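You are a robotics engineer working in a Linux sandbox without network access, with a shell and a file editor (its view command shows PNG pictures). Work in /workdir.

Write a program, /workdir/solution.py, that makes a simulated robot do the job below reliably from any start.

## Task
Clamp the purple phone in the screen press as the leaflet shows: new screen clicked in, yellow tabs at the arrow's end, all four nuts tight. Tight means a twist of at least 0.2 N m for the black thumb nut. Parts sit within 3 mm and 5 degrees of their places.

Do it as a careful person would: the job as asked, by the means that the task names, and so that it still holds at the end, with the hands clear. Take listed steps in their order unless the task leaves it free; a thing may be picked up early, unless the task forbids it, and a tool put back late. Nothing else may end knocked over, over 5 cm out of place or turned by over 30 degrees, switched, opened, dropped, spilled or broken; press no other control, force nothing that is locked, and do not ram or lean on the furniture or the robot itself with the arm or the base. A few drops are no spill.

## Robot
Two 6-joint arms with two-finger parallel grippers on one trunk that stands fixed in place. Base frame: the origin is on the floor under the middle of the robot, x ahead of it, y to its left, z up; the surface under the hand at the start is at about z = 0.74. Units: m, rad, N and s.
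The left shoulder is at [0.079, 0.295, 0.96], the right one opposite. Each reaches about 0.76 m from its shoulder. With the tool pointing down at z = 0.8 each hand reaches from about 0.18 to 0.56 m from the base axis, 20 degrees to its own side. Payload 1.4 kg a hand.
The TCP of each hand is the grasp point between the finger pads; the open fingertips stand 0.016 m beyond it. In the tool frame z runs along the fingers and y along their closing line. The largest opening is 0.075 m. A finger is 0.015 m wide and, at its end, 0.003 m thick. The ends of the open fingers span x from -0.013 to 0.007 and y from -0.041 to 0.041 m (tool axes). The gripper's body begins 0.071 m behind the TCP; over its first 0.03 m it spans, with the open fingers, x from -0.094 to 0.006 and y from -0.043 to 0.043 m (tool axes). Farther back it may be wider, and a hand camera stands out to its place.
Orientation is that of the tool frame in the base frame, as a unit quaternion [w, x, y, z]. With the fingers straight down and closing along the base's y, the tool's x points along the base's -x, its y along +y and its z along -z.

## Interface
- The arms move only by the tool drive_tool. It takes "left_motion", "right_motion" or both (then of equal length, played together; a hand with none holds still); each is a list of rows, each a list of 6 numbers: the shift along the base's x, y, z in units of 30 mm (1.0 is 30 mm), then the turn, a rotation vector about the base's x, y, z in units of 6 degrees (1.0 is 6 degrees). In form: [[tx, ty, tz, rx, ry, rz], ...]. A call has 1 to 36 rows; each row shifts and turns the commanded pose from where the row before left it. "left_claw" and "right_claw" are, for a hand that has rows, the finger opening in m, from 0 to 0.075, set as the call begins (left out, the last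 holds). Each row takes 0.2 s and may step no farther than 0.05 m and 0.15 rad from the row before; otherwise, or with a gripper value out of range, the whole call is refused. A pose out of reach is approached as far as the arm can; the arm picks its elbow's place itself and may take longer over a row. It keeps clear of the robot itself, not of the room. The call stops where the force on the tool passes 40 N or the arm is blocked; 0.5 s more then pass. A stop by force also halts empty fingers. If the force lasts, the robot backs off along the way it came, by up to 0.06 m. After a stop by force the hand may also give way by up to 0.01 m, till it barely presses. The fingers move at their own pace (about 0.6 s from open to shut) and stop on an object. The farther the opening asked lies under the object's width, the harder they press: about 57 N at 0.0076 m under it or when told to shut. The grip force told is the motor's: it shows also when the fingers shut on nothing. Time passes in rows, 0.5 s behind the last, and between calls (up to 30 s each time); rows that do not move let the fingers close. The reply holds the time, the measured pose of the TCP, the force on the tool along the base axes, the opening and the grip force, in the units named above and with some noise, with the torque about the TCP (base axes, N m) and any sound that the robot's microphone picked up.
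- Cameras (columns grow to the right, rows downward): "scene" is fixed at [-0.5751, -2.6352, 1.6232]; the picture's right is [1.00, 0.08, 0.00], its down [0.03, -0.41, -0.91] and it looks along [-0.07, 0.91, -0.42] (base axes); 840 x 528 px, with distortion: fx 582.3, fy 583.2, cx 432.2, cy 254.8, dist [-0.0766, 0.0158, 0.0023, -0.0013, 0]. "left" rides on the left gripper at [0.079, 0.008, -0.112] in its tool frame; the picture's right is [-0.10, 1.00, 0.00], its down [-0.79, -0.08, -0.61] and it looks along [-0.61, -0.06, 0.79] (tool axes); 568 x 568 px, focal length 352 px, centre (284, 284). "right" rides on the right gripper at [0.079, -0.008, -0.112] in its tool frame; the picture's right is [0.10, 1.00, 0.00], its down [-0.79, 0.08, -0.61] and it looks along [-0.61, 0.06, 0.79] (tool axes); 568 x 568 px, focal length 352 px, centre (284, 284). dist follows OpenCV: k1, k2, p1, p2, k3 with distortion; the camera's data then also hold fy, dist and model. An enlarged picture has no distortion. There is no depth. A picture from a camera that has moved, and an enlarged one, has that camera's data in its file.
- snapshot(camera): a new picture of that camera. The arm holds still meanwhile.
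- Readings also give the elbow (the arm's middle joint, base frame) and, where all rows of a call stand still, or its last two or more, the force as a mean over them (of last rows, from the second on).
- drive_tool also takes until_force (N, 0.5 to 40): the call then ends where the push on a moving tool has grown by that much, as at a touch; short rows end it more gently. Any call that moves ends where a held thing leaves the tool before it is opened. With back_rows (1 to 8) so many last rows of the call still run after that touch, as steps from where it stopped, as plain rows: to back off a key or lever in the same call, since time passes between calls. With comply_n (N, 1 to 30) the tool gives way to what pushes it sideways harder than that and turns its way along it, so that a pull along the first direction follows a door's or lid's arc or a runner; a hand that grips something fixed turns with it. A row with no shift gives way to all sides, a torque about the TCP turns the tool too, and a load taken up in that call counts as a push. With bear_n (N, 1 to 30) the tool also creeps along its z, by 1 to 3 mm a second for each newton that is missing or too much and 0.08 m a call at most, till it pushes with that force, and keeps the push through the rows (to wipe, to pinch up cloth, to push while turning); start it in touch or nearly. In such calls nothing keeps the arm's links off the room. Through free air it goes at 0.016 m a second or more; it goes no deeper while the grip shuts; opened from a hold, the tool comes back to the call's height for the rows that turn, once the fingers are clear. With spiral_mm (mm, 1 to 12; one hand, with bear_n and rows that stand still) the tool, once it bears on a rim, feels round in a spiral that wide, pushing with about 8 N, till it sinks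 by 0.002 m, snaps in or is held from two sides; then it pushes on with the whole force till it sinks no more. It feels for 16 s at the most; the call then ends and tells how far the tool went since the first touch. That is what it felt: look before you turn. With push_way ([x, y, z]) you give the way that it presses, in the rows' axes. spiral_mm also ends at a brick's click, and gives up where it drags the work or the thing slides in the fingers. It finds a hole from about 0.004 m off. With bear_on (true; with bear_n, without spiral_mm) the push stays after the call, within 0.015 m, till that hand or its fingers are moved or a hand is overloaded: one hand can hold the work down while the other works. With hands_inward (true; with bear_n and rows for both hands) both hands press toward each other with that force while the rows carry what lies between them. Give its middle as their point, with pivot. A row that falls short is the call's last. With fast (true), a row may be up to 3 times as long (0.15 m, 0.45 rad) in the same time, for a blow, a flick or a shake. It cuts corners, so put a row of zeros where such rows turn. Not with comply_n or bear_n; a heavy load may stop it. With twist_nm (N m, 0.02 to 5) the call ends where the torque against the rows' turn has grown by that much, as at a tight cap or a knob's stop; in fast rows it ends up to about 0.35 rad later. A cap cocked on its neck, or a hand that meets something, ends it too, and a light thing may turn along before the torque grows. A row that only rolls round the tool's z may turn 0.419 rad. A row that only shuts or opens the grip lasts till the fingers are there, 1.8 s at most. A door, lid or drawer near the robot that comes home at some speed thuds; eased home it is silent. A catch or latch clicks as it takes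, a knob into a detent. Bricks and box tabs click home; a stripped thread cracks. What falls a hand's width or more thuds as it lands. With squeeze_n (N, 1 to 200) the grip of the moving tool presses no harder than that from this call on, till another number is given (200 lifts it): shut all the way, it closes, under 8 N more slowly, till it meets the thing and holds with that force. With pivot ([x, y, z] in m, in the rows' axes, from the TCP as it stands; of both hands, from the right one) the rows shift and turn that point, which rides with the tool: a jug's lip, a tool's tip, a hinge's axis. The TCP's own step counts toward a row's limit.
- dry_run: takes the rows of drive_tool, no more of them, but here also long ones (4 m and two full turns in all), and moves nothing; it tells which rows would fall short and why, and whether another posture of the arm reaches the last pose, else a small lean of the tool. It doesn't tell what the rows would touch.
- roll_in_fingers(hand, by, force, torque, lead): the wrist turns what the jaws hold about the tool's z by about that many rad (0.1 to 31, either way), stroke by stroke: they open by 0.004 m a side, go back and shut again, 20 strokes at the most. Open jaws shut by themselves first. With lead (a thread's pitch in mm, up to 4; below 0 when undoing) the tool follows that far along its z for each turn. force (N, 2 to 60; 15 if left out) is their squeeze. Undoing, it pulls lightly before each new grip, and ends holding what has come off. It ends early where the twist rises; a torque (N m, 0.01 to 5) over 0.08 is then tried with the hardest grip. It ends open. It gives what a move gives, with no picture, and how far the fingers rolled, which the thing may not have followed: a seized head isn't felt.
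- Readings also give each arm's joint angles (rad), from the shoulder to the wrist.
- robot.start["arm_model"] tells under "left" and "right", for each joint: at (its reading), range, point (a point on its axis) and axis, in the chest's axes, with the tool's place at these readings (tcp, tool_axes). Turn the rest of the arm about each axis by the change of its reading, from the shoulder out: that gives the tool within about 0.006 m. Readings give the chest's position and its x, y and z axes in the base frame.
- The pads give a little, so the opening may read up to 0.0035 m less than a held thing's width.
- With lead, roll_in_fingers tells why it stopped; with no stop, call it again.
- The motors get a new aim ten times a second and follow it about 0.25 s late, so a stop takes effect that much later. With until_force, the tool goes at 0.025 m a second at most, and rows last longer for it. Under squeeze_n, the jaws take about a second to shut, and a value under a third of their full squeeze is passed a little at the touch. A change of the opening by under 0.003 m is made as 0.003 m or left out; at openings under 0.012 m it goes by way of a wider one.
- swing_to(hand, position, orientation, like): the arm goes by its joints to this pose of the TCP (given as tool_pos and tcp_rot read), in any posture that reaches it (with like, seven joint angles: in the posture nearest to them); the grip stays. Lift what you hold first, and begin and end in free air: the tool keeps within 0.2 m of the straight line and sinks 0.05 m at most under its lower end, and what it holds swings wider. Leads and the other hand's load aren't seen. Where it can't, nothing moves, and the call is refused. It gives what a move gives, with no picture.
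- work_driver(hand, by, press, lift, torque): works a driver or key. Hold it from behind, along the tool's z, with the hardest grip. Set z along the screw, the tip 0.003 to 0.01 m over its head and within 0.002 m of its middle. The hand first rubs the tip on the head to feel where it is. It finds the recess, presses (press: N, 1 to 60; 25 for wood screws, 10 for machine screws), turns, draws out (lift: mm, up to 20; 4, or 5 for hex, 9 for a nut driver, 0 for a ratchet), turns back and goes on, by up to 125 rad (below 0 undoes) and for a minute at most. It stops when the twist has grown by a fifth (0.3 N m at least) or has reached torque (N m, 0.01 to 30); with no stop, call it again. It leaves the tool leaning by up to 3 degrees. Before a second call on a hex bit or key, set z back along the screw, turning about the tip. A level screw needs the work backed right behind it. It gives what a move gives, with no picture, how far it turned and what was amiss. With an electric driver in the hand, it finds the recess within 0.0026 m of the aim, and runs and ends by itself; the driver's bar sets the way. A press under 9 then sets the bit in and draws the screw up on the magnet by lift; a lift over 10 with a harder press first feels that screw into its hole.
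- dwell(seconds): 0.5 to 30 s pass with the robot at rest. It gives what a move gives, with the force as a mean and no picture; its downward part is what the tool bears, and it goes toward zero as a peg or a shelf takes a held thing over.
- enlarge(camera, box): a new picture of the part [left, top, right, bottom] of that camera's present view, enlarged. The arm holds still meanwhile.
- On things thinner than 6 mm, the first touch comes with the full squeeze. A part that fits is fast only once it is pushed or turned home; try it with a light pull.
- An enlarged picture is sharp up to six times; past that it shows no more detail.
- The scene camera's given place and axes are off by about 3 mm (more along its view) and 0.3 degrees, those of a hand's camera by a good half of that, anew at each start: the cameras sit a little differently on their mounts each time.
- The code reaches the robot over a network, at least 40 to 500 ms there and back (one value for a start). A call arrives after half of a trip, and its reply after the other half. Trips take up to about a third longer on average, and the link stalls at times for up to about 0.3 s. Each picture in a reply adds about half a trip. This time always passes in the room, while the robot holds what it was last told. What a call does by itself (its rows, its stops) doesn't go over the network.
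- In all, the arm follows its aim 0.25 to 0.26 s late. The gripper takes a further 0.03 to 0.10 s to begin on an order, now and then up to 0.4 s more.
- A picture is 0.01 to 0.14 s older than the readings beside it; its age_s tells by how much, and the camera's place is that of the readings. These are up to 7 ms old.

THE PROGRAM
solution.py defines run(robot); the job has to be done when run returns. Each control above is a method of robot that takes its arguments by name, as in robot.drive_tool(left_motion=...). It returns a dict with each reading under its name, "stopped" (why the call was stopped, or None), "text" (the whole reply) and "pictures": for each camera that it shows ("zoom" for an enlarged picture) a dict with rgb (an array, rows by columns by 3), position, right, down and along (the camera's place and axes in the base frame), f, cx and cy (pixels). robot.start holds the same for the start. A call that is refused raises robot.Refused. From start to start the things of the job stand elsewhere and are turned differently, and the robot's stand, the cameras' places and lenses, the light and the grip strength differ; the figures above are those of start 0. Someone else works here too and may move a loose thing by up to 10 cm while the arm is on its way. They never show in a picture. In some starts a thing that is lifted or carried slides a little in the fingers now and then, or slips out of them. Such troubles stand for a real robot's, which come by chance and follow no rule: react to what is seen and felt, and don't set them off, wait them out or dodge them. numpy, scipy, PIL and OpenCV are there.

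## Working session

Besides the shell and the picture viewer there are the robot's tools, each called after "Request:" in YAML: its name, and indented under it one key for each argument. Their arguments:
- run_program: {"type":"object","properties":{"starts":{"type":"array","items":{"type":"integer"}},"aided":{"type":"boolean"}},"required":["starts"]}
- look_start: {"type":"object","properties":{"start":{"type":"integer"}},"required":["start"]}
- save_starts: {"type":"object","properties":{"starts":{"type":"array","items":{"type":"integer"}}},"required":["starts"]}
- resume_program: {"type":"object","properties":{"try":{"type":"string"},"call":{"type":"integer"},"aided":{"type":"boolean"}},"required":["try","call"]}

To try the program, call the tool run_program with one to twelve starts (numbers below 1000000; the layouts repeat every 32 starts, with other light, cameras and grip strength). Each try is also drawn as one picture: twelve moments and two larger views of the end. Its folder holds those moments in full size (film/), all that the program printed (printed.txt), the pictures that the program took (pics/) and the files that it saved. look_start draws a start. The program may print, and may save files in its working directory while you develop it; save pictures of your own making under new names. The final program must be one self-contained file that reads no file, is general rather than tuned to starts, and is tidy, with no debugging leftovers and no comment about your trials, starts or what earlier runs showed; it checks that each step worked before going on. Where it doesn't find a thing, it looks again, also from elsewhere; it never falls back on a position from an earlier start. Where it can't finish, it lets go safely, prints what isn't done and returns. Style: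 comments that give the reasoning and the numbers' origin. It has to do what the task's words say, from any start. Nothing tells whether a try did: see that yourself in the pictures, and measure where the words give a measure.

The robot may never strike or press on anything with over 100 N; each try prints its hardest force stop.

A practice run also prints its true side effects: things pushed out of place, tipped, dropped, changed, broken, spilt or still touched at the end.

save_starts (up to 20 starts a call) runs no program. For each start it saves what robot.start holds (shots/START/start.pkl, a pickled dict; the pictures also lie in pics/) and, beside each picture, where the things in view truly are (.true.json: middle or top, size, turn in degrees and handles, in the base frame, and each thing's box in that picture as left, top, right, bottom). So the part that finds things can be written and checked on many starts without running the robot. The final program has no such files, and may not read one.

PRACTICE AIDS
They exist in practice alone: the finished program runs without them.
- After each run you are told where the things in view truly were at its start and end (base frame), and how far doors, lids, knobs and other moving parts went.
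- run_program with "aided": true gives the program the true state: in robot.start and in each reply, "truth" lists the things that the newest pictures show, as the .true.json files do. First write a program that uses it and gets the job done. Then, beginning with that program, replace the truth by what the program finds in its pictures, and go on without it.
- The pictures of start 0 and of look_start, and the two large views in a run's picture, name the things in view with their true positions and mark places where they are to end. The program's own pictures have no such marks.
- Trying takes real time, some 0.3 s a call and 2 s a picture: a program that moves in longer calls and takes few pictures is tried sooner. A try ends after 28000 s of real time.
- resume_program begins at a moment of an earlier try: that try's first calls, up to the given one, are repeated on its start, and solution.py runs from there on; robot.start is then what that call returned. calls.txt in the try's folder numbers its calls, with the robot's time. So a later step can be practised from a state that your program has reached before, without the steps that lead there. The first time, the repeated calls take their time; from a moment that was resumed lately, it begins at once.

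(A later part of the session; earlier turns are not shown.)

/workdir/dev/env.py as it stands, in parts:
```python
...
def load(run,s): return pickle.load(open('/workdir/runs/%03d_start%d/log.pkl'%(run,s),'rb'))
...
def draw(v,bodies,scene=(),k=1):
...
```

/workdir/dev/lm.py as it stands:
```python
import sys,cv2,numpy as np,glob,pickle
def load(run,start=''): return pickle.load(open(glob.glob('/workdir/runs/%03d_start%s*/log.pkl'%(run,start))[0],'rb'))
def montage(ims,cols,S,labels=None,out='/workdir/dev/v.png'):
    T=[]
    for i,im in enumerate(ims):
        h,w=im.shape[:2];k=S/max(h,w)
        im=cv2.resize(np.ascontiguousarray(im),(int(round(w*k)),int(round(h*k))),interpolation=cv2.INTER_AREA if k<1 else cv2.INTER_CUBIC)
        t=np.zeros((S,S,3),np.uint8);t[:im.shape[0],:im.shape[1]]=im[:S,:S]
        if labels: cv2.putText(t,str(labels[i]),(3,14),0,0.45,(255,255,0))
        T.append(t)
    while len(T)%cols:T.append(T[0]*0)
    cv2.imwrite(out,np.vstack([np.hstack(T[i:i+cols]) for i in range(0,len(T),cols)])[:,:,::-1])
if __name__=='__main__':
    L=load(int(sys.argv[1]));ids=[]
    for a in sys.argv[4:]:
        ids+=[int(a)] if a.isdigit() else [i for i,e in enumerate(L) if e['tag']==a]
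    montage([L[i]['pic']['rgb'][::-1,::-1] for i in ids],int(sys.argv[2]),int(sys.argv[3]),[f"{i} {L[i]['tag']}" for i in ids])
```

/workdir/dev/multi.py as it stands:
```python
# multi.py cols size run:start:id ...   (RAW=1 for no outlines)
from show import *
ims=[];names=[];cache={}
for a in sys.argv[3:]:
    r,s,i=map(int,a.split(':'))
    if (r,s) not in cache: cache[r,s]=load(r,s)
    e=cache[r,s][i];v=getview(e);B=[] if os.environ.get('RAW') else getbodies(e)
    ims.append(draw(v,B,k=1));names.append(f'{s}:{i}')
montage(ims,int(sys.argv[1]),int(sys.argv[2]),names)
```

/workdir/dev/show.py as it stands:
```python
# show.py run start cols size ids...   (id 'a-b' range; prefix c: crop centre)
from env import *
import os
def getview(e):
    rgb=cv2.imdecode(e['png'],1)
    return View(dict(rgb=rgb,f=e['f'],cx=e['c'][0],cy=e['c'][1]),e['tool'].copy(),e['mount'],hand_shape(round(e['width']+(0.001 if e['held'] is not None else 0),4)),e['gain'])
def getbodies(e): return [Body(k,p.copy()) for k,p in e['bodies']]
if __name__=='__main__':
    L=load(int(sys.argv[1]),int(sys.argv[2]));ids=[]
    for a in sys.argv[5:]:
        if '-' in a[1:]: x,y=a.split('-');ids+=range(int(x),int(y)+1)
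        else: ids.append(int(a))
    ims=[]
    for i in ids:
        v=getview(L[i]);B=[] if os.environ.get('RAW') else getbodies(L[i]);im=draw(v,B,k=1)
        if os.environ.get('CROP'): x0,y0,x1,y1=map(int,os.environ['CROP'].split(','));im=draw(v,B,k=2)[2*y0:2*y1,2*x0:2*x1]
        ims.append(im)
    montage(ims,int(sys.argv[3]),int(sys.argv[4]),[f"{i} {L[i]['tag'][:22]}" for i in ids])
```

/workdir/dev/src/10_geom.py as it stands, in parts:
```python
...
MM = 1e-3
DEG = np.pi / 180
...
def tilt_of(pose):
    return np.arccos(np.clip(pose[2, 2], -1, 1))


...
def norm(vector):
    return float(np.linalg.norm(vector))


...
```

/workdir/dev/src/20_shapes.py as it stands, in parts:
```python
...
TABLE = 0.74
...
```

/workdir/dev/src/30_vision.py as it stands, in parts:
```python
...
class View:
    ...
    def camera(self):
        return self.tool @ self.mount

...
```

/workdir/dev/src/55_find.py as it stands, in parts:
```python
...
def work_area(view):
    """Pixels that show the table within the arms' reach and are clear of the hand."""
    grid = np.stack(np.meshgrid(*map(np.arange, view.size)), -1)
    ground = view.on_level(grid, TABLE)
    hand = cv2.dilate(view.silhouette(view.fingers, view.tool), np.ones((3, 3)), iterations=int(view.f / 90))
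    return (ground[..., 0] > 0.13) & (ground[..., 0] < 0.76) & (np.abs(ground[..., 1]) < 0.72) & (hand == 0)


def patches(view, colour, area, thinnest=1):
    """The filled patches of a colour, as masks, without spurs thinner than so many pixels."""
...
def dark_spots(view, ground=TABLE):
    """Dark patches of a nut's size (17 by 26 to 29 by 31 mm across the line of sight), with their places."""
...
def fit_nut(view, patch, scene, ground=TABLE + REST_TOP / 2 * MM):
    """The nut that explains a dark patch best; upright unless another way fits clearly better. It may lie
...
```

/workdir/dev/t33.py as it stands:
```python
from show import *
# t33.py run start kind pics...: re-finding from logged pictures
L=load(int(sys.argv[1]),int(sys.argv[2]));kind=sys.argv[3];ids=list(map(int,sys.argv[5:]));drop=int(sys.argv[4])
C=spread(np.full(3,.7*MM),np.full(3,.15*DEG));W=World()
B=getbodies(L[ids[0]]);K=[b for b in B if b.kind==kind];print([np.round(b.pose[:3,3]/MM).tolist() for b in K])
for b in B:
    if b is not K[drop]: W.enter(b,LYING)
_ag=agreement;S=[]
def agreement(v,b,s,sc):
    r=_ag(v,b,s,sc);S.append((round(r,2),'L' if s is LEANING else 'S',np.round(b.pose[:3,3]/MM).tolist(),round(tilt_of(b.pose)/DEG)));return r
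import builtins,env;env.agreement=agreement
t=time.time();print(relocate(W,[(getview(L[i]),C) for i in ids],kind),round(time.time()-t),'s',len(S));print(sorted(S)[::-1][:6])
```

```bash
cd /workdir/dev; cat src/80_job*; cat dbg.py d11.py
```

```text
# ---------------------------------------------------------------- the job

SCREEN_SEAT = 5.5   # over the phone's underside once it has clicked in; it lies 1 mm higher before
PAD_SEAT = BED_TOP + SCREEN_SEAT + 3
PLATE_SEAT, BAR_SEAT, NUT_SEAT = PAD_SEAT + 8, PAD_SEAT + 18, PAD_SEAT + 28
THREAD_START = 64.0   # a nut slides down its stud this far, and then sinks by the M6 pitch with each turn
PITCH = 1 * MM


def both_ways(x, z, yaw=0.0):
    return [flat(x * MM, 0, z * MM, yaw + turn) for turn in (0, np.pi)]


# For each kind: its seats in the base's frame, each with the poses that fill it.
SEATS = {"stop": [[flat(-s * (PIN_X + STOP_HOLE_X) * MM, 0, PLATE_TOP * MM, (s < 0) * np.pi)] for s in (1, -1)],
         "phone": [[shift(z=BED_TOP * MM)]],
         "screen": [[shift(z=(BED_TOP + SCREEN_SEAT) * MM)]],
         "pad": [both_ways(0, PAD_SEAT)],
         "plate": [both_ways(0, PLATE_SEAT)],
         "bar": [both_ways(s * STUD_X, BAR_SEAT, np.pi / 2) for s in (1, -1)],
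         "nut": [[flat(i * STUD_X * MM, j * STUD_Y * MM, THREAD_START * MM, turn * DEG) for turn in range(0, 360, 15)]
                 for i, j in QUADRANTS]}
# The stops' bevels take up about 3 mm. A bar can hang on a ledge of the studs, 6 mm over its seat. The screen
# has 1.2 mm of play and is let go 5 mm over its seat: any lower, the fingertips would meet the phone's lips.
ENTRIES = {"stop": Entry([0.015], 0.9 * MM, 3 * MM, 0.004, OVER_PINS),
           "phone": Entry([0.023], 1.2 * MM, 3 * MM, 0.007, WIGGLES),
           "screen": Entry([0.017, 0.005], 0.7 * MM, 1.2 * MM, 0.0, []),
           "pad": Entry([0.015], 1.2 * MM, 2.5 * MM, 0.005, WIGGLES),
           "plate": Entry([0.008], 0.9 * MM, 2 * MM, 0.003, WIGGLES),
           "bar": Entry([0.024], 0.9 * MM, 3 * MM, 0.003, OVER_PINS),
           "nut": Entry([0.009], 0.8 * MM, 2.5 * MM, 0.003, OVER_PINS)}
SEATED = np.r_[np.array([1.2, 1.2, 0.3]) * MM, np.array([0.2, 0.2, 1.0]) * DEG]
JAMMED = np.r_[np.array([1.2, 1.2, 2.0]) * MM, np.array([1.2, 1.2, 1.0]) * DEG]
ON_STUD = np.r_[np.array([0.25, 0.25, 1.0]) * MM, np.array([1.0, 1.0, 0.01]) * DEG]
RUN_DOWN = -0.3 * MM  # a nut's height as seen, about 1 mm before it bears: the black rim shows it a little low
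SNUG, TIGHT = 0.09, 0.4   # N m; twice the twist asked for, since it eases off once the nut stands still


class Job(Workshop):
    """The leaflet's steps."""

    def __init__(self, robot):
        super().__init__(robot)
        self.failed = []   # tool poses at which a carry went wrong

    @property
    def base(self):
        return self.world.of_kind("base")[0]

    def loose(self, kind):
        bodies = [body for body in self.world.of_kind(kind) if not body.on]
        return sorted(bodies, key=lambda body: norm((body.pose - self.base.pose)[:2, 3]))

    def planner(self, body):
        return Planner(self.arms.values(), body.kind, self.obstacles(body), self.failed)

    def spots(self, body, attitude=np.eye(4)):
        return self.free.spots(body.kind, [other for other in self.world.bodies if other is not body], attitude)

    def back_off(self):
        """Free the working hand, unless it carries something, and lift it."""
        for hand, arm in self.arms.items():
            if hand not in self.parked and not arm.held:
                self.let_go(arm, min(OPEN, max(arm.width, arm.hold_width) + 0.01))

    def persist(self, step, tries, what):
        """Repeat a step till it reports success; what gets lost on the way is looked for."""
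        cause = ""
        for _ in range(tries):
            try:
                if step():
                    return
            except Trouble as trouble:
                cause = f" ({trouble})"
                self.back_off()
                if isinstance(trouble, Lost):
                    self.find_again(trouble.body)
        raise Trouble(what + cause)

    # -- carrying parts

    def carry(self, way, body, target, entry, anchor=None):
        """Take a thing and leave it at target(). If it can't be brought there, it goes back where it was."""
        arm, arrived = self.use(way.arm.hand), False
        if not self.take(arm, body, way.grasp):
            return False
        try:
            arrived = self.put(arm, target, entry, anchor)
        except Lost as lost:
            # A thing that slips out right over its place may have fallen into it.
            arrived = lost.body is body and misfit(body, target())[0] < 0.004
            if not arrived:
                raise
        finally:
            if arm.held and not arrived:
                self.failed.append(target() @ way.grasp.pose)
                self.put_back(arm)
        if arrived:
            self.let_go(arm, way.grasp.after, 0.04)
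        return arrived

    def put_back(self, arm):
        self.lift_off(arm)
        self.put(arm, lambda: self.taken_at, ONTO_MAT)
        self.let_go(arm, min(OPEN, arm.width + PUT_SPARE))

    def set_down(self, way, body):
        """Carry a thing to a place on the mat."""
        if self.carry(way, body, lambda: way.target, ONTO_MAT):
            body.pose = levelled(body.pose, 0) if tilt_of(way.target) < 30 * DEG else way.target
            self.world.enter(body, SEATED * [3, 3, 1, 1, 1, 3])

    def sits(self, arm, body, seat):
        """Whether the thing just let go shows on its seat; if so, it rides on the base from now on.
        The screen's tab may be hidden; its proof is the click."""
        left, body.pose = body.pose, self.base.pose @ seat
        for other in self.world.riders(self.base):
            self.world.blur(other, CREEP * 2)
        self.world.enter(body, {"nut": ON_STUD, "screen": SEATED}.get(body.kind, JAMMED), self.base)
        found = body in self.glance(arm, self.base) or body.kind == "screen"
        if found and max(misfit(body, self.base.pose @ seat)) < 0.0035:
            if body.kind != "nut":
                seen = inv(self.base.pose) @ body.pose
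                body.pose = self.base.pose @ flat(*seen[:2, 3], seat[2, 3], yaw_of(seen))
                self.world.enter(body, SEATED, self.base)
            return True
        body.pose, body.pieces = left, SHAPES[body.kind]
        self.world.enter(body, LET_GO)
        return False

    def stand_up(self, body):
        """One carry that leaves a tipped nut or stop upright, or else on its side and facing so that the next
        one can. Let go with up to 20 degrees of lean it rights itself: it would tip over only past 35."""
        if body.kind == "nut":
            body.pose = body.pose @ rot_z(np.arctan2(-body.pose[2, 1], -body.pose[2, 0]))
        side = -DEG * np.sign(body.pose[2, 0])
        upright = sorted(((cost + lean / 8, pose) for lean in (0, 10, 20)
                          for cost, pose in self.spots(body, rot_y(lean * side))[:400]), key=lambda spot: spot[0])
        planner = self.planner(body)
        way = planner.direct(body.pose, upright, 0.015)
        if not way.arm:
            way = planner.relayed(body.pose, self.spots(body, rot_y(90 * side)), upright[:300], 0.015)
        if not way.arm:
            raise Trouble(f"a {body.kind} cannot be stood up")
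        self.set_down(way, body)

    def touch(self, arm, body, on_body, opening):
        """Bring the fingertips to 2 mm over a pose given in the body's frame."""
        self.travel(arm, arm.within_reach(raised(body.pose @ on_body, 0.04)), max(opening, 0.03))
        if not self.sight(arm, body.on or body, 0.001):
            raise Lost(body.on or body)
        arm.grip(opening, 10, rows=1)
        arm.settle(raised(body.pose @ on_body, 0.002))

    def lift_off(self, arm):
        arm.aim = arm.reading
        arm.glide(arm.within_reach(raised(arm.tool, 0.04)), 0.006)

    def swivel(self, body):
        """A far part that lies square to the arm can't be gripped, since the hand can't lean sideways over
        it. Both fingertips, pressed on its top, turn it on its rails (44 mm long) and draw it a little nearer."""
        planner, top = self.planner(body), body.pieces[0].points[:, 2].max()
        best = Way()
        for turn in np.array([-25, -18, 18, 25]) * DEG:
            target = body.pose @ shift(y=-0.007 * np.sign(body.pose[0, 1])) @ rot_z(turn)
            if gap(solids(body.pieces, target), self.obstacles(body)[:-1], 0.003) < 0.002:
                continue
            taking = min(planner.taking(arm, grasp, target) for arm in self.arms.values()
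                         for grasp in side_grasps(body.kind) if grasp.approach is grasp.pose or grasp.cost < 6)
            for arm, yaw, pitch in product(self.arms.values(), (-np.pi / 2, np.pi / 2), np.arange(0, 51, 5) * DEG):
                tips = shift(z=top + TIP_HALF_WIDTH * MM * np.sin(pitch)) @ pointing(yaw, pitch) @ shift(z=-FINGERTIP * MM)
                cost = taking + pitch + sum(planner.strain(arm, pose @ tips, 0.07, 0.02) for pose in (body.pose, target))
                if cost < best.cost:
                    best = Way(cost, arm, Grasp(tips, 0.07, 0), target=inv(body.pose) @ target)
        if not best.arm:
            raise Trouble(f"the {body.kind} is out of reach")
        arm = self.use(best.arm.hand)
        self.touch(arm, body, best.grasp.pose, 0.07)
        start, step = body.pose, between(body.pose, body.pose @ best.target)
        aims = [arm.aim_for(raised(moved(start, step * k / 15) @ best.grasp.pose, 0.002)) for k in range(16)]
        arm.bear_down(aims[:1] * 6 + aims, 4)
        self.lift_off(arm)
        body.pose = start @ best.target
        if not self.sight(arm, body, 0.004):
            raise Lost(body)

    def bring(self, body, poses):
        """One carry towards a seat: onto it (true if it then sits), or to the mat for another grip or arm."""
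        if tipped(body.kind, body.pose):
            self.stand_up(body)
            return False
        for pose in poses:
            # It may have fallen into its place.
            if max(misfit(body, self.base.pose @ pose)) < 0.004:
                arm = self.nearer(body.pose[:3, 3])
                self.travel(arm, self.viewpoint(arm, body.pose[:3, 3], 0.2), OPEN)
                if self.sits(arm, body, pose):
                    return True
                break
        entry, under, offset, drop = ENTRIES[body.kind], self.base, np.eye(4), 0.0
        if body.kind == "screen":
            under, offset, drop = self.world.of_kind("phone")[0], shift(z=-BED_TOP * MM), entry.heights[-1]
        planner, targets = self.planner(body), [(0.0, raised(under.pose @ offset @ pose, drop)) for pose in poses]
        lift = entry.heights[0] - drop
        way = planner.direct(body.pose, targets, lift)
        relay = planner.relayed(body.pose, self.spots(body), targets, lift, way.cost - 2) if way.cost > 4 else Way()
        if relay.arm:
            self.set_down(relay, body)
        elif way.arm:
            return (self.carry(way, body, lambda: under.pose @ offset @ poses[way.index], entry, self.base)
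                    and self.sits(way.arm, body, poses[way.index]))
        elif body.kind in ("phone", "screen", "pad", "plate") and planner.endings(body.pose, targets, lift):
            self.swivel(body)
        else:
            raise Trouble(f"the {body.kind} or its place is out of reach")
        return False

    def install(self, kind):
        """Fill the seats of a kind, the far ones first: later a part in front would be in the hand's way."""
        for poses in sorted(SEATS[kind], key=lambda poses: -(self.base.pose @ poses[0])[0, 3]):
            self.persist(lambda: self.bring(self.loose(kind)[0], poses), 10, f"the {kind} would not go onto its place")

    def press_on(self, body):
        """Press on the middle of a part in the press, harder each time, till the screen snaps in.
        A screen that lies on one of the phone's lips is rubbed round in circles till it drops between them."""
        planner, top = self.planner(body), body.pieces[0].points[:, 2].max() + 0.003
        options = [(abs(pitch) / 15 + planner.strain(arm, body.pose @ tips, 0.0, 0.02), arm, tips)
                   for arm, yaw, pitch in product(self.arms.values(), range(0, 360, 15), range(-20, 51, 10))
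                   for tips in [shift(z=top) @ pointing(yaw * DEG, pitch * DEG) @ shift(z=-FINGERTIP * MM)]]
        cost, arm, tips = min(options, key=lambda item: item[0] - 0.5 * min(item[1].room_at(body.pose @ item[2]), 0.6))
        if not np.isfinite(cost):
            raise Trouble(f"the {body.kind} is out of reach")
        self.touch(self.use(arm.hand), body, tips, 0.0)
        for radius, push in ((0, 20), (0, 25), (3 * MM, 25), (5 * MM, 30)):
            if self.robot.clicked:
                break
            if radius and body.kind == "screen":
                arm.bear_down([shift(radius * np.cos(a), radius * np.sin(a)) @ arm.aim for a in np.arange(24) * 0.5]
                              + [arm.aim], 3)
            arm.bear_down([arm.aim] * 12, push)
        self.lift_off(arm)
        return self.robot.clicked

    def click_in(self):
        self.persist(lambda: self.press_on(self.world.of_kind("screen")[0]), 3, "the screen would not click in")

    # -- turning the nuts

    def height(self, nut):
        """How far a nut is over the bar."""
        return (inv(self.base.pose) @ nut.pose)[2, 3] - NUT_SEAT * MM

    def upright(self, nut):
        """The nut's place, with the base's axes."""
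        return shift(*(nut.pose - self.base.pose)[:3, 3]) @ self.base.pose

    def stroke_for(self, nut):
        stroke = best_stroke(self.arms.values(), self.upright(nut), self.obstacles(nut))
        if stroke is None:
            raise Trouble("a nut is out of reach for turning")
        return stroke

    def hand_at(self, stroke, nut, yaw):
        return self.upright(nut) @ rot_z(yaw) @ stroke.grasp.pose

    def reach_for(self, stroke, nut):
        """Bring the open jaws round a nut on its stud."""
        arm = self.use(stroke.arm.hand)
        self.travel(arm, arm.within_reach(raised(self.hand_at(stroke, nut, stroke.first), 0.035)), stroke.grasp.before)
        self.world.blur(self.base, CREEP * 5)
        if nut not in self.glance(arm, self.base):
            raise Lost(self.base)
        arm.settle(self.hand_at(stroke, nut, stroke.first))

    def arc(self, stroke, nut, first, last, pace, push=0.0):
        yaws = np.linspace(first, last, int(abs(last - first) / pace) + 2)[1:]
        return [stroke.arm.aim_for(raised(self.hand_at(stroke, nut, yaw), -push)) for yaw in yaws]

    def turn_nut(self, stroke, nut, angle, squeeze, twist, pace):
        """One stroke clockwise, leaving the jaws shut. Gives the angle turned and whether the twist ended it."""
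        arm = stroke.arm
        self.world.blur(nut, [0, 0, 0.2 * MM, 0, 0, 0])
        self.glance(arm)
        if norm(between(arm.tool, self.hand_at(stroke, nut, stroke.first))[:3]) > 1.5 * MM:
            arm.settle(self.hand_at(stroke, nut, stroke.first))
        arm.grip(0.0, squeeze, rows=1)
        if abs(arm.width - stroke.grasp.width) > 0.003:
            raise Trouble("the fingers missed a nut")
        start, last = arm.reading, max(stroke.first - angle, stroke.last)
        arm.drive(self.arc(stroke, nut, stroke.first, last, pace, 1.5 * MM), twist_nm=twist)
        turned = (-yaw_of(arm.reading @ inv(start)) + 0.5) % (2 * np.pi) - 0.5
        nut.pose = raised(nut.pose, -PITCH * turned / (2 * np.pi))
        return turned, "torque grew" in (arm.reply["stopped"] or "")

    def swing_back(self, stroke, nut, turned):
        arm = stroke.arm
        arm.grip(stroke.grasp.before, rows=1)
        arm.drive(self.arc(stroke, nut, stroke.first - turned, stroke.first, 0.135))
        arm.settle(self.hand_at(stroke, nut, stroke.first), 1.2 * MM)

    def run_down(self, nut, stroke):
        """Turn a nut down to just over the bar. One nut drawn up alone would tip the stack."""
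        self.reach_for(stroke, nut)
        total = 0.0
        while total < 10 * 2 * np.pi:
            angle = max(0.3, 2 * np.pi * (self.height(nut) - RUN_DOWN + 0.2 * MM) / PITCH)
            turned, _ = self.turn_nut(stroke, nut, angle, 20, 0.25, 0.135)
            total += max(turned, 0.5)
            if self.height(nut) < RUN_DOWN:
                break
            self.swing_back(stroke, nut, turned)
        self.let_go(stroke.arm, stroke.grasp.before)
        return self.height(nut) < RUN_DOWN

    def draw_up(self, strokes, twist, angle):
        """Turn all nuts till each takes this twist, the highest first and by no more than angle at a time:
        a load on one corner levers the screen out of the phone. Gives the most that one was turned."""
        totals, waiting = dict.fromkeys(strokes, 0.0), list(strokes)
        for _ in range(40):
            nut = max(waiting, key=self.height) if twist == SNUG else waiting[0]
            self.reach_for(strokes[nut], nut)
            turned, stopped = self.turn_nut(strokes[nut], nut, angle, 57, twist, 0.06)
            self.let_go(strokes[nut].arm, strokes[nut].grasp.before)
            totals[nut] += turned
            # The joints' friction can end the first light twist as it begins.
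            done = stopped and (twist > SNUG or turned > 8 * DEG or totals[nut] > turned)
            waiting = [other for other in waiting if other is not nut] + [nut] * (not done)
            if not waiting:
                return max(totals.values())
        raise Trouble("a nut keeps turning")

    def tighten(self):
        # In the order of QUADRANTS, which runs crosswise.
        nuts = [min(self.world.of_kind("nut"), key=lambda nut: norm((nut.pose - self.base.pose @ poses[0])[:2, 3]))
                for poses in SEATS["nut"]]
        strokes = {nut: self.stroke_for(nut) for nut in nuts}
        for nut in nuts:
            self.persist(lambda: self.run_down(nut, strokes[nut]), 3, "a nut would not run down")
        for twist, angle in ((SNUG, 80), (0.18, 50), (0.28, 50), (TIGHT, 60)):
            self.persist(lambda: self.draw_up(strokes, twist, angle * DEG) >= 0, 3, "the nuts would not draw up")
        # Each nut eases its neighbours, so they are gone over till none gives more than the hand's spring.
        self.persist(lambda: self.draw_up(strokes, TIGHT, 70 * DEG) < 35 * DEG, 4, "the nuts keep giving")
        if not self.robot.clicked:
            raise Trouble("the screen has popped out")

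    def withdraw(self):
        """Leave both hands empty and clear of the table."""
        for arm in self.arms.values():
            if arm.held:
                self.put_back(arm)
        self.back_off()
        self.use(None)


def run(robot):
    job = Job(Ears(robot))
    steps = [("finding the parts", job.survey)]
    steps += [(f"placing the {kind}", partial(job.install, kind)) for kind in ("stop", "phone", "screen")]
    steps += [("clicking the screen in", job.click_in)]
    steps += [(f"placing the {kind}", partial(job.install, kind)) for kind in ("pad", "plate", "bar", "nut")]
    steps += [("tightening the nuts", job.tighten)]
    try:
        while steps:
            steps[0][1]()
            steps.pop(0)
    except Trouble as trouble:
        print(f"Gave up: {trouble}. Not done: {', '.join(name for name, _ in steps)}.")
    try:
        job.withdraw()
    except Trouble as trouble:
        print(f"The hands may not be clear: {trouble}.")


# ---- development hooks
import pickle, time, traceback
np.set_printoptions(precision=1, suppress=True, linewidth=200)
LOG = []
VERBOSE = []
def say(*a):
    VERBOSE.append(' '.join(str(x) for x in a))
def six(d): return np.r_[d[:3] / MM, d[3:] / DEG]
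_look = Arm.look
def look(self, at=None, radius=None):
    v = _look(self, at, radius)
    import sys
    f = sys._getframe(1)
    LOG.append(dict(tag=f.f_code.co_name + '<' + f.f_back.f_code.co_name, hand=self.hand, t=self.reply['time_s'], call=NCALL[0],
                    reply={k: x for k, x in self.reply.items() if k not in ('pictures', 'arm_model', 'truth')},
                    png=cv2.imencode('.jpg', np.rint(v.rgb / np.float32(self.gain)).astype(np.uint8), [1, 97, cv2.IMWRITE_JPEG_SAMPLING_FACTOR, 0x111111])[1], gain=self.gain.copy(), f=v.f, c=v.centre + .5, tool=v.tool.copy(), mount=self.mount.copy(),
                    width=self.width, held=self.held and self.world.bodies.index(self.held), bodies=[(b.kind, b.pose.copy()) for b in self.world.bodies]))
    say(f'  [pic {len(LOG) - 1} call {NCALL[0]} t {self.reply["time_s"]:.0f} {LOG[-1]["tag"]}]')
    return v
Arm.look = look
NCALL = [0]
class Spy:
    def __init__(s, r): s.r = r; s.start = r.start; s.Refused = r.Refused
    def __getattr__(s, n):
        def f(**k):
            NCALL[0] += 1
            out = getattr(s.r, n)(**k)
            if out.get('stopped') or 'short by' in out['text'] or out.get('sound') or 'heard' in out['text']:
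                say('  call', NCALL[0], n, 'stopped', (out.get('stopped') or '')[:90], [l for l in out['text'].split('\n') if 'short' in l or 'sound' in l or 'heard' in l])
            return out
        return f
_drive = Arm.drive
def finish():
    pickle.dump(LOG, open('log.pkl', 'wb'))
    open('v.txt', 'w').write('\n'.join(VERBOSE) + '\n')
_glance = Workshop.glance
def glance(self, arm, *a, **k):
    t = arm.tool; h = arm.in_hand
    found = _glance(self, arm, *a, **k)
    LOG[-1].update(tool=arm.tool, bodies=[(b.kind, b.pose.copy()) for b in self.world.bodies])
    say('   tool', six(between(t, arm.tool)), ' '.join(f'{b.kind}:{b.support:.2f}' for b in found),
        *(('held', f'{arm.held.support:.2f}', six(between(h, arm.in_hand))) if arm.held else ()))
    return found
Workshop.glance = glance
def trace(cls, name, after=None):
    orig = getattr(cls, name)
    def f(self, *a, **k):
        r = orig(self, *a, **k)
        if after: after(self, r, *a, **k)
        return r
    setattr(cls, name, f)
def force(a): return np.array(a.reply[a.hand + '_force'])
trace(Arm, 'settle', lambda s, r, pose, *a, **k: say('  settle', s.hand, six(between(pose, s.tool)), 'F', force(s)))
trace(Arm, 'grip', lambda s, r, o, *a, **k: say('  grip', s.hand, o, '->', s.width, s.reply[s.hand + '_finger_force'], 'F', force(s)))
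trace(Workshop, 'sight_nut', lambda s, r, arm, n: say('  nut', r, n.pose[:3, 3] / MM, round(tilt_of(n.pose) / DEG), round(n.support, 2)))
_misfit = misfit
def misfit(body, pose):
    r = _misfit(body, pose); say('   misfit', body.kind, np.array(r) / MM, six(between(pose, body.pose))); return r
def describe(g):
    R = g.pose[:3, :3]
    return f'yaw {np.arctan2(-R[0,1],R[1,1])/DEG:.0f} pitch {np.arctan2(-R[2,0],-R[2,2])/DEG:.0f} lean {np.arcsin(R[2,1])/DEG:.0f} tip {apply(g.pose,[0,0,.016])/MM}'
def save(w, name):
    rb = w.robot; w.robot = None
    for a in w.arms.values(): a.robot = None; a.reply = {k: v for k, v in a.reply.items() if k != 'pictures'}
    st = dict(arms={h: {k: v for k, v in a.__dict__.items() if k not in ('world', 'held')} for h, a in w.arms.items()},
              held={h: a.held and w.world.bodies.index(a.held) for h, a in w.arms.items()},
              bodies=[(b.kind, b.pose, w.world.slots[b]) for b in w.world.bodies], on=[bool(b.on) for b in w.world.bodies], slots={h: w.world.slots[a] for h, a in w.arms.items()},
              cov=w.world.covariance, bare=w.free.bare, parked=w.parked, edge=w.edge, clicked=rb.clicked, call=NCALL[0],
              pics={h: {k: (np.zeros((568, 1, 1), np.uint8) if k == 'rgb' else v) for k, v in p.items()} for h, p in rb.start['pictures'].items() if h in SIDE})
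    pickle.dump(st, open(name + '.state', 'wb')); w.robot = rb
    for a in w.arms.values(): a.robot = rb
    say('== saved', name, 'at call', NCALL[0])
def restore(cls, robot, blob):
    import base64, zlib
    st = pickle.loads(zlib.decompress(base64.b64decode(blob)))
    w = cls.__new__(cls); w.robot = robot; w.world = World(); w.free = FreeSpace(); w.free.bare = st['bare']
    w.failed = []; w.taken_at = None; robot.clicked = st.get('clicked', True); w.parked = st['parked']; w.edge = st['edge']; w.sightings = {}; w.arms = {}; w.world.covariance = st['cov']; NCALL[0] = st['call']
    robot.start = dict(robot.start); robot.start['pictures'] = st['pics']
    for k, p, s in st['bodies']:
        b = Body(k, p); w.world.bodies.append(b); w.world.slots[b] = s; w.sightings[b] = 1
    for b, on in zip(w.world.bodies, st.get('on', [])):
        if on:
            b.on = w.world.of_kind('base')[0]
            if b.kind == 'screen': b.pieces = INLAID_SCREEN
    for h, d in st['arms'].items():
        a = Arm.__new__(Arm); a.hold_width = 0.0; a.__dict__.update(d); a.robot = robot; a.world = w.world; w.world.slots[a] = st['slots'][h]
        a.held = None if st['held'][h] is None else w.world.bodies[st['held'][h]]; w.arms[h] = a
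    return w

def way_text(w): return 'X' if not w.arm else f'{w.arm.hand} {w.cost:.1f} {describe(w.grasp)}{" skew" if w.grasp.approach is not w.grasp.pose else ""} to {w.target[:3,3]/MM}'
trace(Planner, 'direct', lambda s, r, *a, **k: say('plan', s.kind, way_text(r)))
trace(Arm, 'bear_down', lambda s, r, aims, f, **k: say('bear', f, k, 'z', round(s.tool[2, 3] / MM, 1), 'F', force(s), 't', round(s.reply['time_s'])))
_move = World.move
def move(self, body, change):
    say('caught up', body.kind, six(between(body.pose, change @ body.pose))); _move(self, body, change)
World.move = move
trace(Workshop, 'take', lambda s, r, a, b, g: say('take', b.kind, r))
trace(Workshop, 'put', lambda s, r, *a, **k: say('put', r))
trace(Job, 'sits', lambda s, r, a, b, *k: say('sits', b.kind, r, round(b.support, 2)))

def tq(a): return np.array(a.reply[a.hand+'_ft_torque'])
trace(Job, 'turn_nut', lambda s, r, k, nut, angle, sq, tw, *a: say('turn', s.world.of_kind('nut').index(nut), f'h {s.height(nut)/MM:.2f} sup {nut.support:.2f} tw {tw} got {r[0]/DEG:.0f} {r[1]} Tz {tq(k.arm)[2]} F', force(k.arm)))
trace(Job, 'stroke_for', lambda s, k, n: say('stroke', n.pose[:3,3]/MM, k.arm.hand, describe(k.grasp), round((k.first-k.last)/DEG)))
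trace(Job, 'press_on', lambda s, r, b: say('click', r))
trace(Job, 'swivel', lambda s, r, b: say('swivel', b.kind, b.pose[:3,3]/MM, yaw_of(b.pose)/DEG))
trace(Job, 'find_again', lambda s, r, b: say('found', b.kind, [(x.pose[:3,3]/MM, round(tilt_of(x.pose)/DEG)) for x in s.loose(b.kind)]))
trace(Job, 'search', lambda s, r, *a, **k: say('searched'))
trace(Job, 'map_things', lambda s, r, *a, **k: say('mapped, missing', s.missing()))
def _init(self, *a):
    Exception.__init__(self, *a); say('trouble', NCALL[0], *a)
Trouble.__init__ = _init
STEPS = ['survey', 'stop', 'phone', 'screen', 'click', 'pad', 'plate', 'bar', 'nut', 'tighten']
def steps(w, first='survey', last='tighten'):
    t0 = time.time(); name = None
    try:
        for name in STEPS[STEPS.index(first):STEPS.index(last) + 1]:
            {'survey': w.survey, 'click': w.click_in, 'tighten': w.tighten}.get(name, lambda: w.install(name))()
            save(w, name)
        say('== DONE', NCALL[0], round(time.time() - t0))
    except Exception:
        say('== FAILED in', name, NCALL[0], traceback.format_exc()[-900:])
    try: w.withdraw()
    except Exception: say('== withdraw failed', traceback.format_exc()[-600:])
    finish()
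def run(robot):
    steps(Job(Ears(Spy(robot))))
```

```bash
cd /workdir/dev; cat sum.sh; cat env.py; ls ../runs | tail -12; (python3 t33.py 38 2 stop 0 31 32 33 & python3 t33.py 38 2 stop 1 31 32 33; wait)
```

```text
#!/bin/bash
# sum.sh run-number-prefixes...: one line of events per try
cd /workdir/runs
for n in "$@"; do for d in $(printf "%03d" $n)_start*; do
python3 - $d <<'PY'
import sys,re
d=sys.argv[1]
try: L=open(d+'/v.txt').read().split('\n')
except Exception: print(d,'no log',open(d+'/printed.txt').read()[-400:]);sys.exit()
o=[]
for l in L:
    if l.startswith('== saved'): o.append(l.split()[2][:3]+l.split()[-1])
    elif l.startswith('== '): o.append(l[3:70])
    elif l.startswith('trouble'): o.append('!['+l[8:80]+']')
    elif re.match('(put|sits|take|click).*False',l): o.append('~'+l.split(' False')[0].replace(' ',':'))
    elif 'heard' in l: o.append('<'+l.split('heard: ')[1].split("'")[0]+l.split()[1]+'>')
    elif 'force on' in l or 'blocked' in l: o.append('FORCE'+l.split()[1])
    elif l.startswith('swivel'): o.append('swivel')
    elif l.startswith('mapped') and '[]' not in l: o.append(l[8:])
print(d,' '.join(o))
PY
done; done
import sys,glob,pickle,json,time;sys.path.insert(0,'/workdir/dev')
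for f in sorted(glob.glob('/workdir/dev/src/*.py')): exec(compile(open(f).read(),f,'exec'))
from lm import montage
from kin import things
np.set_printoptions(precision=2,suppress=True,linewidth=180)
NAMES={'screen press base':'base','purple phone':'phone','new black screen':'screen','yellow cushion pad':'pad','pressure plate':'plate','red clamp bar':'bar','blue end stop':'stop','black thumb nut':'nut'}
def load(run,s): return pickle.load(open('/workdir/runs/%03d_start%d/log.pkl'%(run,s),'rb'))
class Fake:
    def __init__(s,n): s.start=pickle.load(open(f'/workdir/shots/{n}/start.pkl','rb'))
def mkview(a,e):
    a.reply=e['reply']
    return View(dict(rgb=e['rgb'],f=e['f'],cx=e['c'][0],cy=e['c'][1]),a.tool,a.mount,hand_shape(round(a.width,4)),a.gain)
def draw(v,bodies,scene=(),k=1):
    im=np.clip(v.rgb,0,255).astype(np.uint8);im=cv2.resize(im,None,fx=k,fy=k,interpolation=cv2.INTER_CUBIC)
    for b in bodies:
        P,N,O=outline(v,b,list(bodies)+list(scene))
        if not len(P): continue
        uv=v.project(apply(b.pose,P))
        for u in uv: cv2.circle(im,tuple(((u+.5)*k*8-4).astype(int)),8,(255,0,255),-1,cv2.LINE_AA,3)
    return im
032_start6
033_start10
034_start10
035_start10
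036_start10
037_start10
038_start1
038_start10
038_start2
038_start21
038_start3
039_start10
[[406.0, 272.0, 792.0], [506.0, 134.0, 756.0]]
True 9 s 80
[(0.73, 'L', [389.0, 292.0, 754.0], 91), (0.72, 'L', [388.0, 292.0, 755.0], 91), (0.7, 'L', [388.0, 292.0, 755.0], 92), (0.66, 'S', [388.0, 292.0, 756.0], 90), (0.66, 'S', [388.0, 292.0, 756.0], 90), (0.66, 'S', [388.0, 292.0, 756.0], 90)]
[[406.0, 272.0, 792.0], [506.0, 134.0, 756.0]]
True 12 s 140
[(0.8, 'S', [505.0, 133.0, 756.0], 0), (0.79, 'S', [505.0, 133.0, 756.0], 0), (0.78, 'L', [506.0, 133.0, 755.0], 1), (0.77, 'L', [505.0, 133.0, 755.0], 1), (0.77, 'L', [389.0, 292.0, 754.0], 91), (0.75, 'L', [388.0, 292.0, 755.0], 92)]
```

```bash
cd /workdir/dev; grep -n "trouble\|found\|pic 9[4-9]\|pic 10[0-7]\| nut \|take nut" ../runs/038_start1/v.txt | head -60; python3 t33.py 28 2 phone 0 63 64 65
```

```text
319:plan nut left 1.7 yaw -0 pitch 25 lean 0 tip [0.8 0.  5.4] to [627.8 238.7 803.5]
323:  nut True [328.  183.5 742.8] 1 0.97
328:  nut True [327.9 183.9 742.4] 1 0.97
333:take nut True
339:   misfit nut [0.5 0.6] [-0.4  0.3  0.6 -0.2  0.  -0.1]
340:   misfit nut [0.5 9.6] [-0.4  0.3  9.6 -0.2  0.  -0.1]
344:   misfit nut [0.5 0.2] [-0.4  0.1  0.2 -0.  -0.6 -0.1]
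345:   misfit nut [0.5 0.2] [-0.4  0.1  0.2 -0.  -0.6 -0.1]
350:   misfit nut [ 0.  -0.5] [-0.   0.  -0.5 -0.  -0.1  0. ]
351:sits nut True 0.81
352:plan nut left 1.1 yaw -0 pitch -15 lean 0 tip [-3.6  0.   6.1] to [609.8 308.2 803.4]
355:  [pic 94 call 331 t 695 sight_nut<f]
356:  nut True [336.8  29.4 744.6] 1 0.97
358:  [pic 95 call 333 t 699 glance<glance]
360:  [pic 96 call 334 t 699 sight_nut<f]
361:  nut False [336.8  29.4 744.6] 1 0.97
362:trouble 334 lost sight of the nut
364:  [pic 97 call 339 t 707 pictures_round<find_again]
365:  [pic 98 call 341 t 709 pictures_round<find_again]
366:  [pic 99 call 343 t 711 pictures_round<find_again]
368:found nut [(array([340.3,  29.4, 740. ]), 0), (array([375.4, -58.7, 740. ]), 0), (array([ 452.2, -144.9,  740. ]), 0)]
369:plan nut left 1.1 yaw -0 pitch -15 lean 0 tip [-3.6  0.   6.1] to [609.8 308.2 803.4]
370:  [pic 100 call 346 t 717 glance<glance]
372:  [pic 101 call 347 t 717 sight_nut<f]
373:  nut True [336.   29.2 744. ] 1 0.94
375:  [pic 102 call 349 t 721 glance<glance]
377:  [pic 103 call 350 t 721 sight_nut<f]
378:  nut False [336.   29.2 744. ] 1 0.94
379:trouble 350 lost sight of the nut
381:  [pic 104 call 355 t 729 pictures_round<find_again]
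382:  [pic 105 call 357 t 731 pictures_round<find_again]
383:  [pic 106 call 359 t 733 pictures_round<find_again]
385:found nut [(array([338.9,  28.8, 740. ]), 0), (array([375.4, -58.7, 740. ]), 0), (array([ 452.2, -144.9,  740. ]), 0)]
386:plan nut left 1.1 yaw -0 pitch -15 lean 0 tip [-3.6  0.   6.1] to [609.8 308.2 803.4]
387:  [pic 107 call 362 t 739 glance<glance]
390:  nut True [336.3  29.4 743.9] 1 0.95
395:  nut True [337.5  28.4 745.2] 1 0.89
400:take nut True
406:   misfit nut [0.6 1. ] [ 0.6  0.1  1.   0.  -0.1 -0.2]
407:   misfit nut [ 0.6 10. ] [ 0.6  0.1 10.   0.  -0.1 -0.2]
411:   misfit nut [0.7 0. ] [ 0.5 -0.5  0.  -0.9 -0.7 -0.2]
412:   misfit nut [0.7 0. ] [ 0.5 -0.5  0.  -0.9 -0.7 -0.2]
417:   misfit nut [ 0.2 -0.5] [ 0.2  0.  -0.5  0.   0.7  0. ]
418:sits nut True 0.75
419:plan nut left 0.0 yaw -0 pitch -0 lean 0 tip [-2.   0.   4.8] to [537.8 215.6 804. ]
423:  nut True [374.8 -55.  749.2] 1 0.98
428:  nut True [374.5 -56.  749.8] 1 0.99
433:take nut True
439:   misfit nut [1.3 0.7] [ 1.3  0.   0.7 -0.1 -0.2 -0. ]
443:   misfit nut [ 0.4 -0.1] [ 0.4  0.1 -0.1  0.1 -0.   0. ]
444:   misfit nut [0.4 8.9] [ 0.4  0.1  8.9  0.1 -0.   0. ]
448:   misfit nut [ 0.  -0.3] [-0.  -0.  -0.3 -0.4 -0.   0.2]
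449:   misfit nut [ 0.  -0.3] [-0.  -0.  -0.3 -0.4 -0.   0.2]
454:   misfit nut [ 0.  -0.2] [-0.  -0.  -0.2  0.1  0.   0. ]
455:sits nut True 0.9
456:plan nut left 2.0 yaw -60 pitch 30 lean 0 tip [ 0.6 -1.1  5.7] to [519.  285.1 803.9]
460:  nut True [ 445.  -147.   750.4] 2 0.98
461:take nut False
462:plan nut left 2.0 yaw -15 pitch 30 lean 0 tip [ 1.2 -0.3  5.7] to [519.  285.1 803.9]
466:  nut True [ 444.6 -147.4  750.8] 1 0.98
[[477.0, 199.0, 830.0]]
True 1 s 10
[(0.79, 'L', [476.0, 218.0, 775.0], 13), (0.69, 'S', [477.0, 218.0, 762.0], 0), (0.67, 'S', [474.0, 220.0, 770.0], 0), (0.47, 'S', [476.0, 215.0, 782.0], 0), (0.45, 'S', [481.0, 217.0, 756.0], 0), (0.44, 'S', [484.0, 217.0, 752.0], 0)]
```

```bash
cd /workdir/dev; python3 multi.py 3 500 38:1:94 38:1:95 38:1:96 38:1:101 38:1:103 38:1:109; python3 t33.py 38 1 nut 0 97 98 99
```

```text
[[452.0, -145.0, 740.0], [375.0, -59.0, 740.0], [337.0, 29.0, 745.0], [627.0, 238.0, 803.0]]
True 4 s 40
[(0.67, 'S', [449.0, -149.0, 745.0], 0), (0.67, 'S', [449.0, -149.0, 745.0], 0), (0.66, 'S', [452.0, -153.0, 740.0], 0), (0.66, 'S', [452.0, -153.0, 740.0], 0), (0.65, 'S', [449.0, -149.0, 745.0], 0), (0.65, 'S', [449.0, -149.0, 745.0], 0)]
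```

View /workdir/dev/v.png

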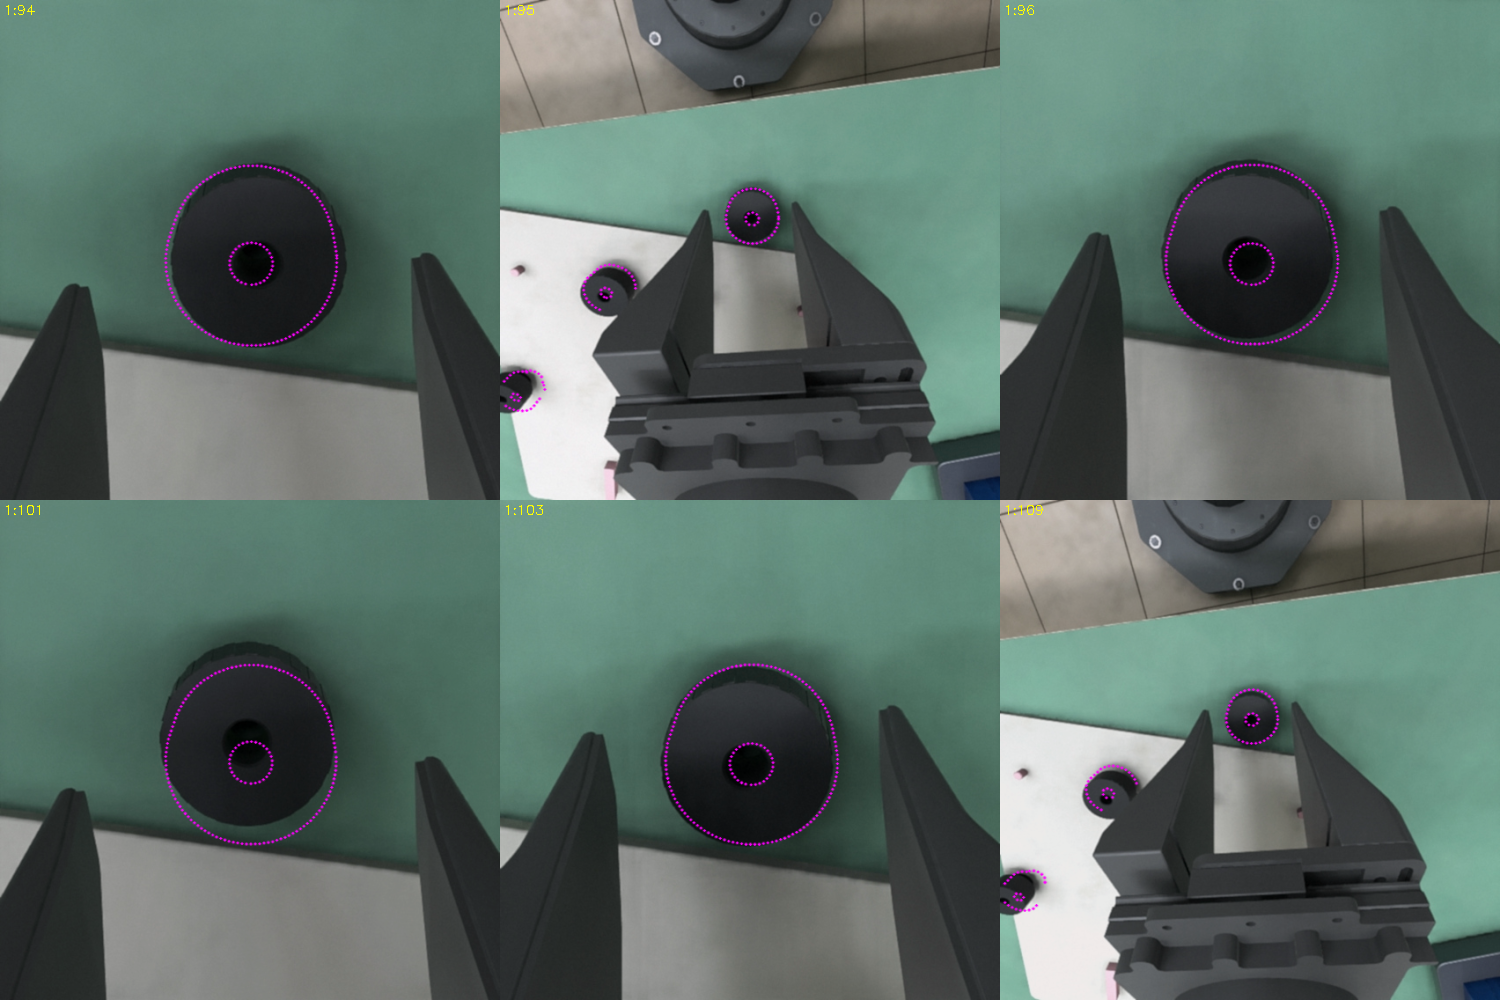

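```bash
cd /workdir/dev; cat ed.py; cat show.py; cat > t34.py <<'E'
from show import *
L=load(38,1)
for i in (96,103,94):
    v=getview(L[i]);B=getbodies(L[i]);nut=min([b for b in B if b.kind=='nut'],key=lambda b:norm((b.pose-v.tool)[:2,3]))
    eye=v.camera[:3,3]
    for mm in (0.002,0.004):
        th=int(v.f*mm/(eye[2]-TABLE))*2+1
        print(i,mm,th,[ (int(p.sum()),np.round(cv2.minAreaRect(cv2.findContours(p,0,2)[0][0])[1]).tolist()) for p in patches(v,'dark',work_area(v),th)])
    print([np.round(p/MM) for p,_ in dark_spots(v)])
E
python3 t34.py
```

```text
def sub(f,a,b,n=1):
    f='/workdir/dev/'+f;s=open(f).read(); assert s.count(a)>=1,(f,a); open(f,'w').write(s.replace(a,b,n))
def cut(f,start,end,new):
    f='/workdir/dev/'+f;s=open(f).read();a=s.index(start);b=s.index(end,a) if end else len(s);open(f,'w').write(s[:a]+new+s[b:])
# show.py run start cols size ids...   (id 'a-b' range; prefix c: crop centre)
from env import *
import os
def getview(e):
    rgb=cv2.imdecode(e['png'],1)
    return View(dict(rgb=rgb,f=e['f'],cx=e['c'][0],cy=e['c'][1]),e['tool'].copy(),e['mount'],hand_shape(round(e['width']+(0.001 if e['held'] is not None else 0),4)),e['gain'])
def getbodies(e): return [Body(k,p.copy()) for k,p in e['bodies']]
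if __name__=='__main__':
    L=load(int(sys.argv[1]),int(sys.argv[2]));ids=[]
    for a in sys.argv[5:]:
        if '-' in a[1:]: x,y=a.split('-');ids+=range(int(x),int(y)+1)
        else: ids.append(int(a))
    ims=[]
    for i in ids:
        v=getview(L[i]);B=[] if os.environ.get('RAW') else getbodies(L[i]);im=draw(v,B,k=1)
        if os.environ.get('CROP'): x0,y0,x1,y1=map(int,os.environ['CROP'].split(','));im=draw(v,B,k=2)[2*y0:2*y1,2*x0:2*x1]
        ims.append(im)
    montage(ims,int(sys.argv[3]),int(sys.argv[4]),[f"{i} {L[i]['tag'][:22]}" for i in ids])
96 0.002 27 [(14591, [110.0, 172.0]), (17348, [115.0, 189.0]), (28197, [169.0, 202.0]), (45171, [238.0, 225.0]), (955, [24.0, 39.0]), (65776, [297.0, 273.0])]
96 0.004 55 [(10196, [88.0, 126.0]), (14461, [104.0, 159.0]), (26714, [156.0, 199.0]), (43819, [228.0, 226.0]), (60831, [271.0, 261.0])]
[array([345.,  29., 750.]), array([344.,  29., 750.]), array([343.,  29., 750.]), array([341.,  31., 750.])]
103 0.002 27 [(17080, [185.0, 113.0]), (20705, [127.0, 197.0]), (33372, [196.0, 203.0]), (46471, [236.0, 235.0]), (1450, [22.0, 66.0]), (66716, [298.0, 278.0])]
103 0.004 55 [(13902, [98.0, 158.0]), (19294, [128.0, 180.0]), (31412, [180.0, 199.0]), (45014, [229.0, 231.0]), (61052, [258.0, 275.0])]
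[array([344.,  28., 750.]), array([343.,  29., 750.]), array([342.,  29., 750.]), array([341.,  31., 750.])]
94 0.002 27 [(17211, [131.0, 157.0]), (26000, [161.0, 199.0]), (33184, [207.0, 196.0]), (46461, [225.0, 253.0]), (73586, [330.0, 272.0])]
94 0.004 55 [(15529, [138.0, 124.0]), (25171, [161.0, 185.0]), (32701, [202.0, 191.0]), (44157, [239.0, 221.0]), (72693, [278.0, 315.0])]
[array([344.,  31., 750.]), array([341.,  30., 750.]), array([339.,  29., 750.]), array([341.,  32., 750.])]
```

```bash
cd /workdir/dev; cat > t34.py <<'E'
from show import *
L=load(38,1)
ims=[]
for i in (96,103,94):
    v=getview(L[i]);B=getbodies(L[i]);nut=min([b for b in B if b.kind=='nut'],key=lambda b:norm((b.pose-v.tool)[:2,3]))
    print(i,v.f,nut.pose[:3,3]/MM)
    for pl,p in dark_spots(v):
        n=fit_nut(v,p,[b for b in B if b is not nut]);print('  ',n.pose[:3,3]/MM,round(tilt_of(n.pose)/DEG),n.support,n.samples)
        ims.append(draw(v,[n]))
montage(ims,4,380,['']*len(ims))
E
python3 t34.py
```

```text
96 1149.7 [336.82  29.36 744.65]
   [334.28  33.08 752.14] 63 0.14755516795414952 119
   [352.57  28.75 753.75] 94 0.21408663186121482 140
   [350.64  29.56 751.15] 64 0.24706123390930348 152
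   [337.    31.72 750.47] 0 0.12752806982535353 161
103 1176.7 [336.04  29.16 744.  ]
   [352.39  28.02 754.29] 93 0.20854449545786397 118
   [339.64  29.01 743.18] 0 0.1746958081931109 154
   [344.84  28.15 748.33] 32 0.3696742435585624 158
   [337.72  31.65 749.34] 0 0.13025724942853803 161
94 1370.2 [337.92  28.31 740.  ]
   [338.82  21.48 756.87] 106 0.24858908654021716 146
   [336.82  29.34 744.66] 1 0.96875 160
   [336.83  29.34 744.69] 1 0.96875 160
   [337.15  29.67 767.99] 179 0.8308287918439715 161
```

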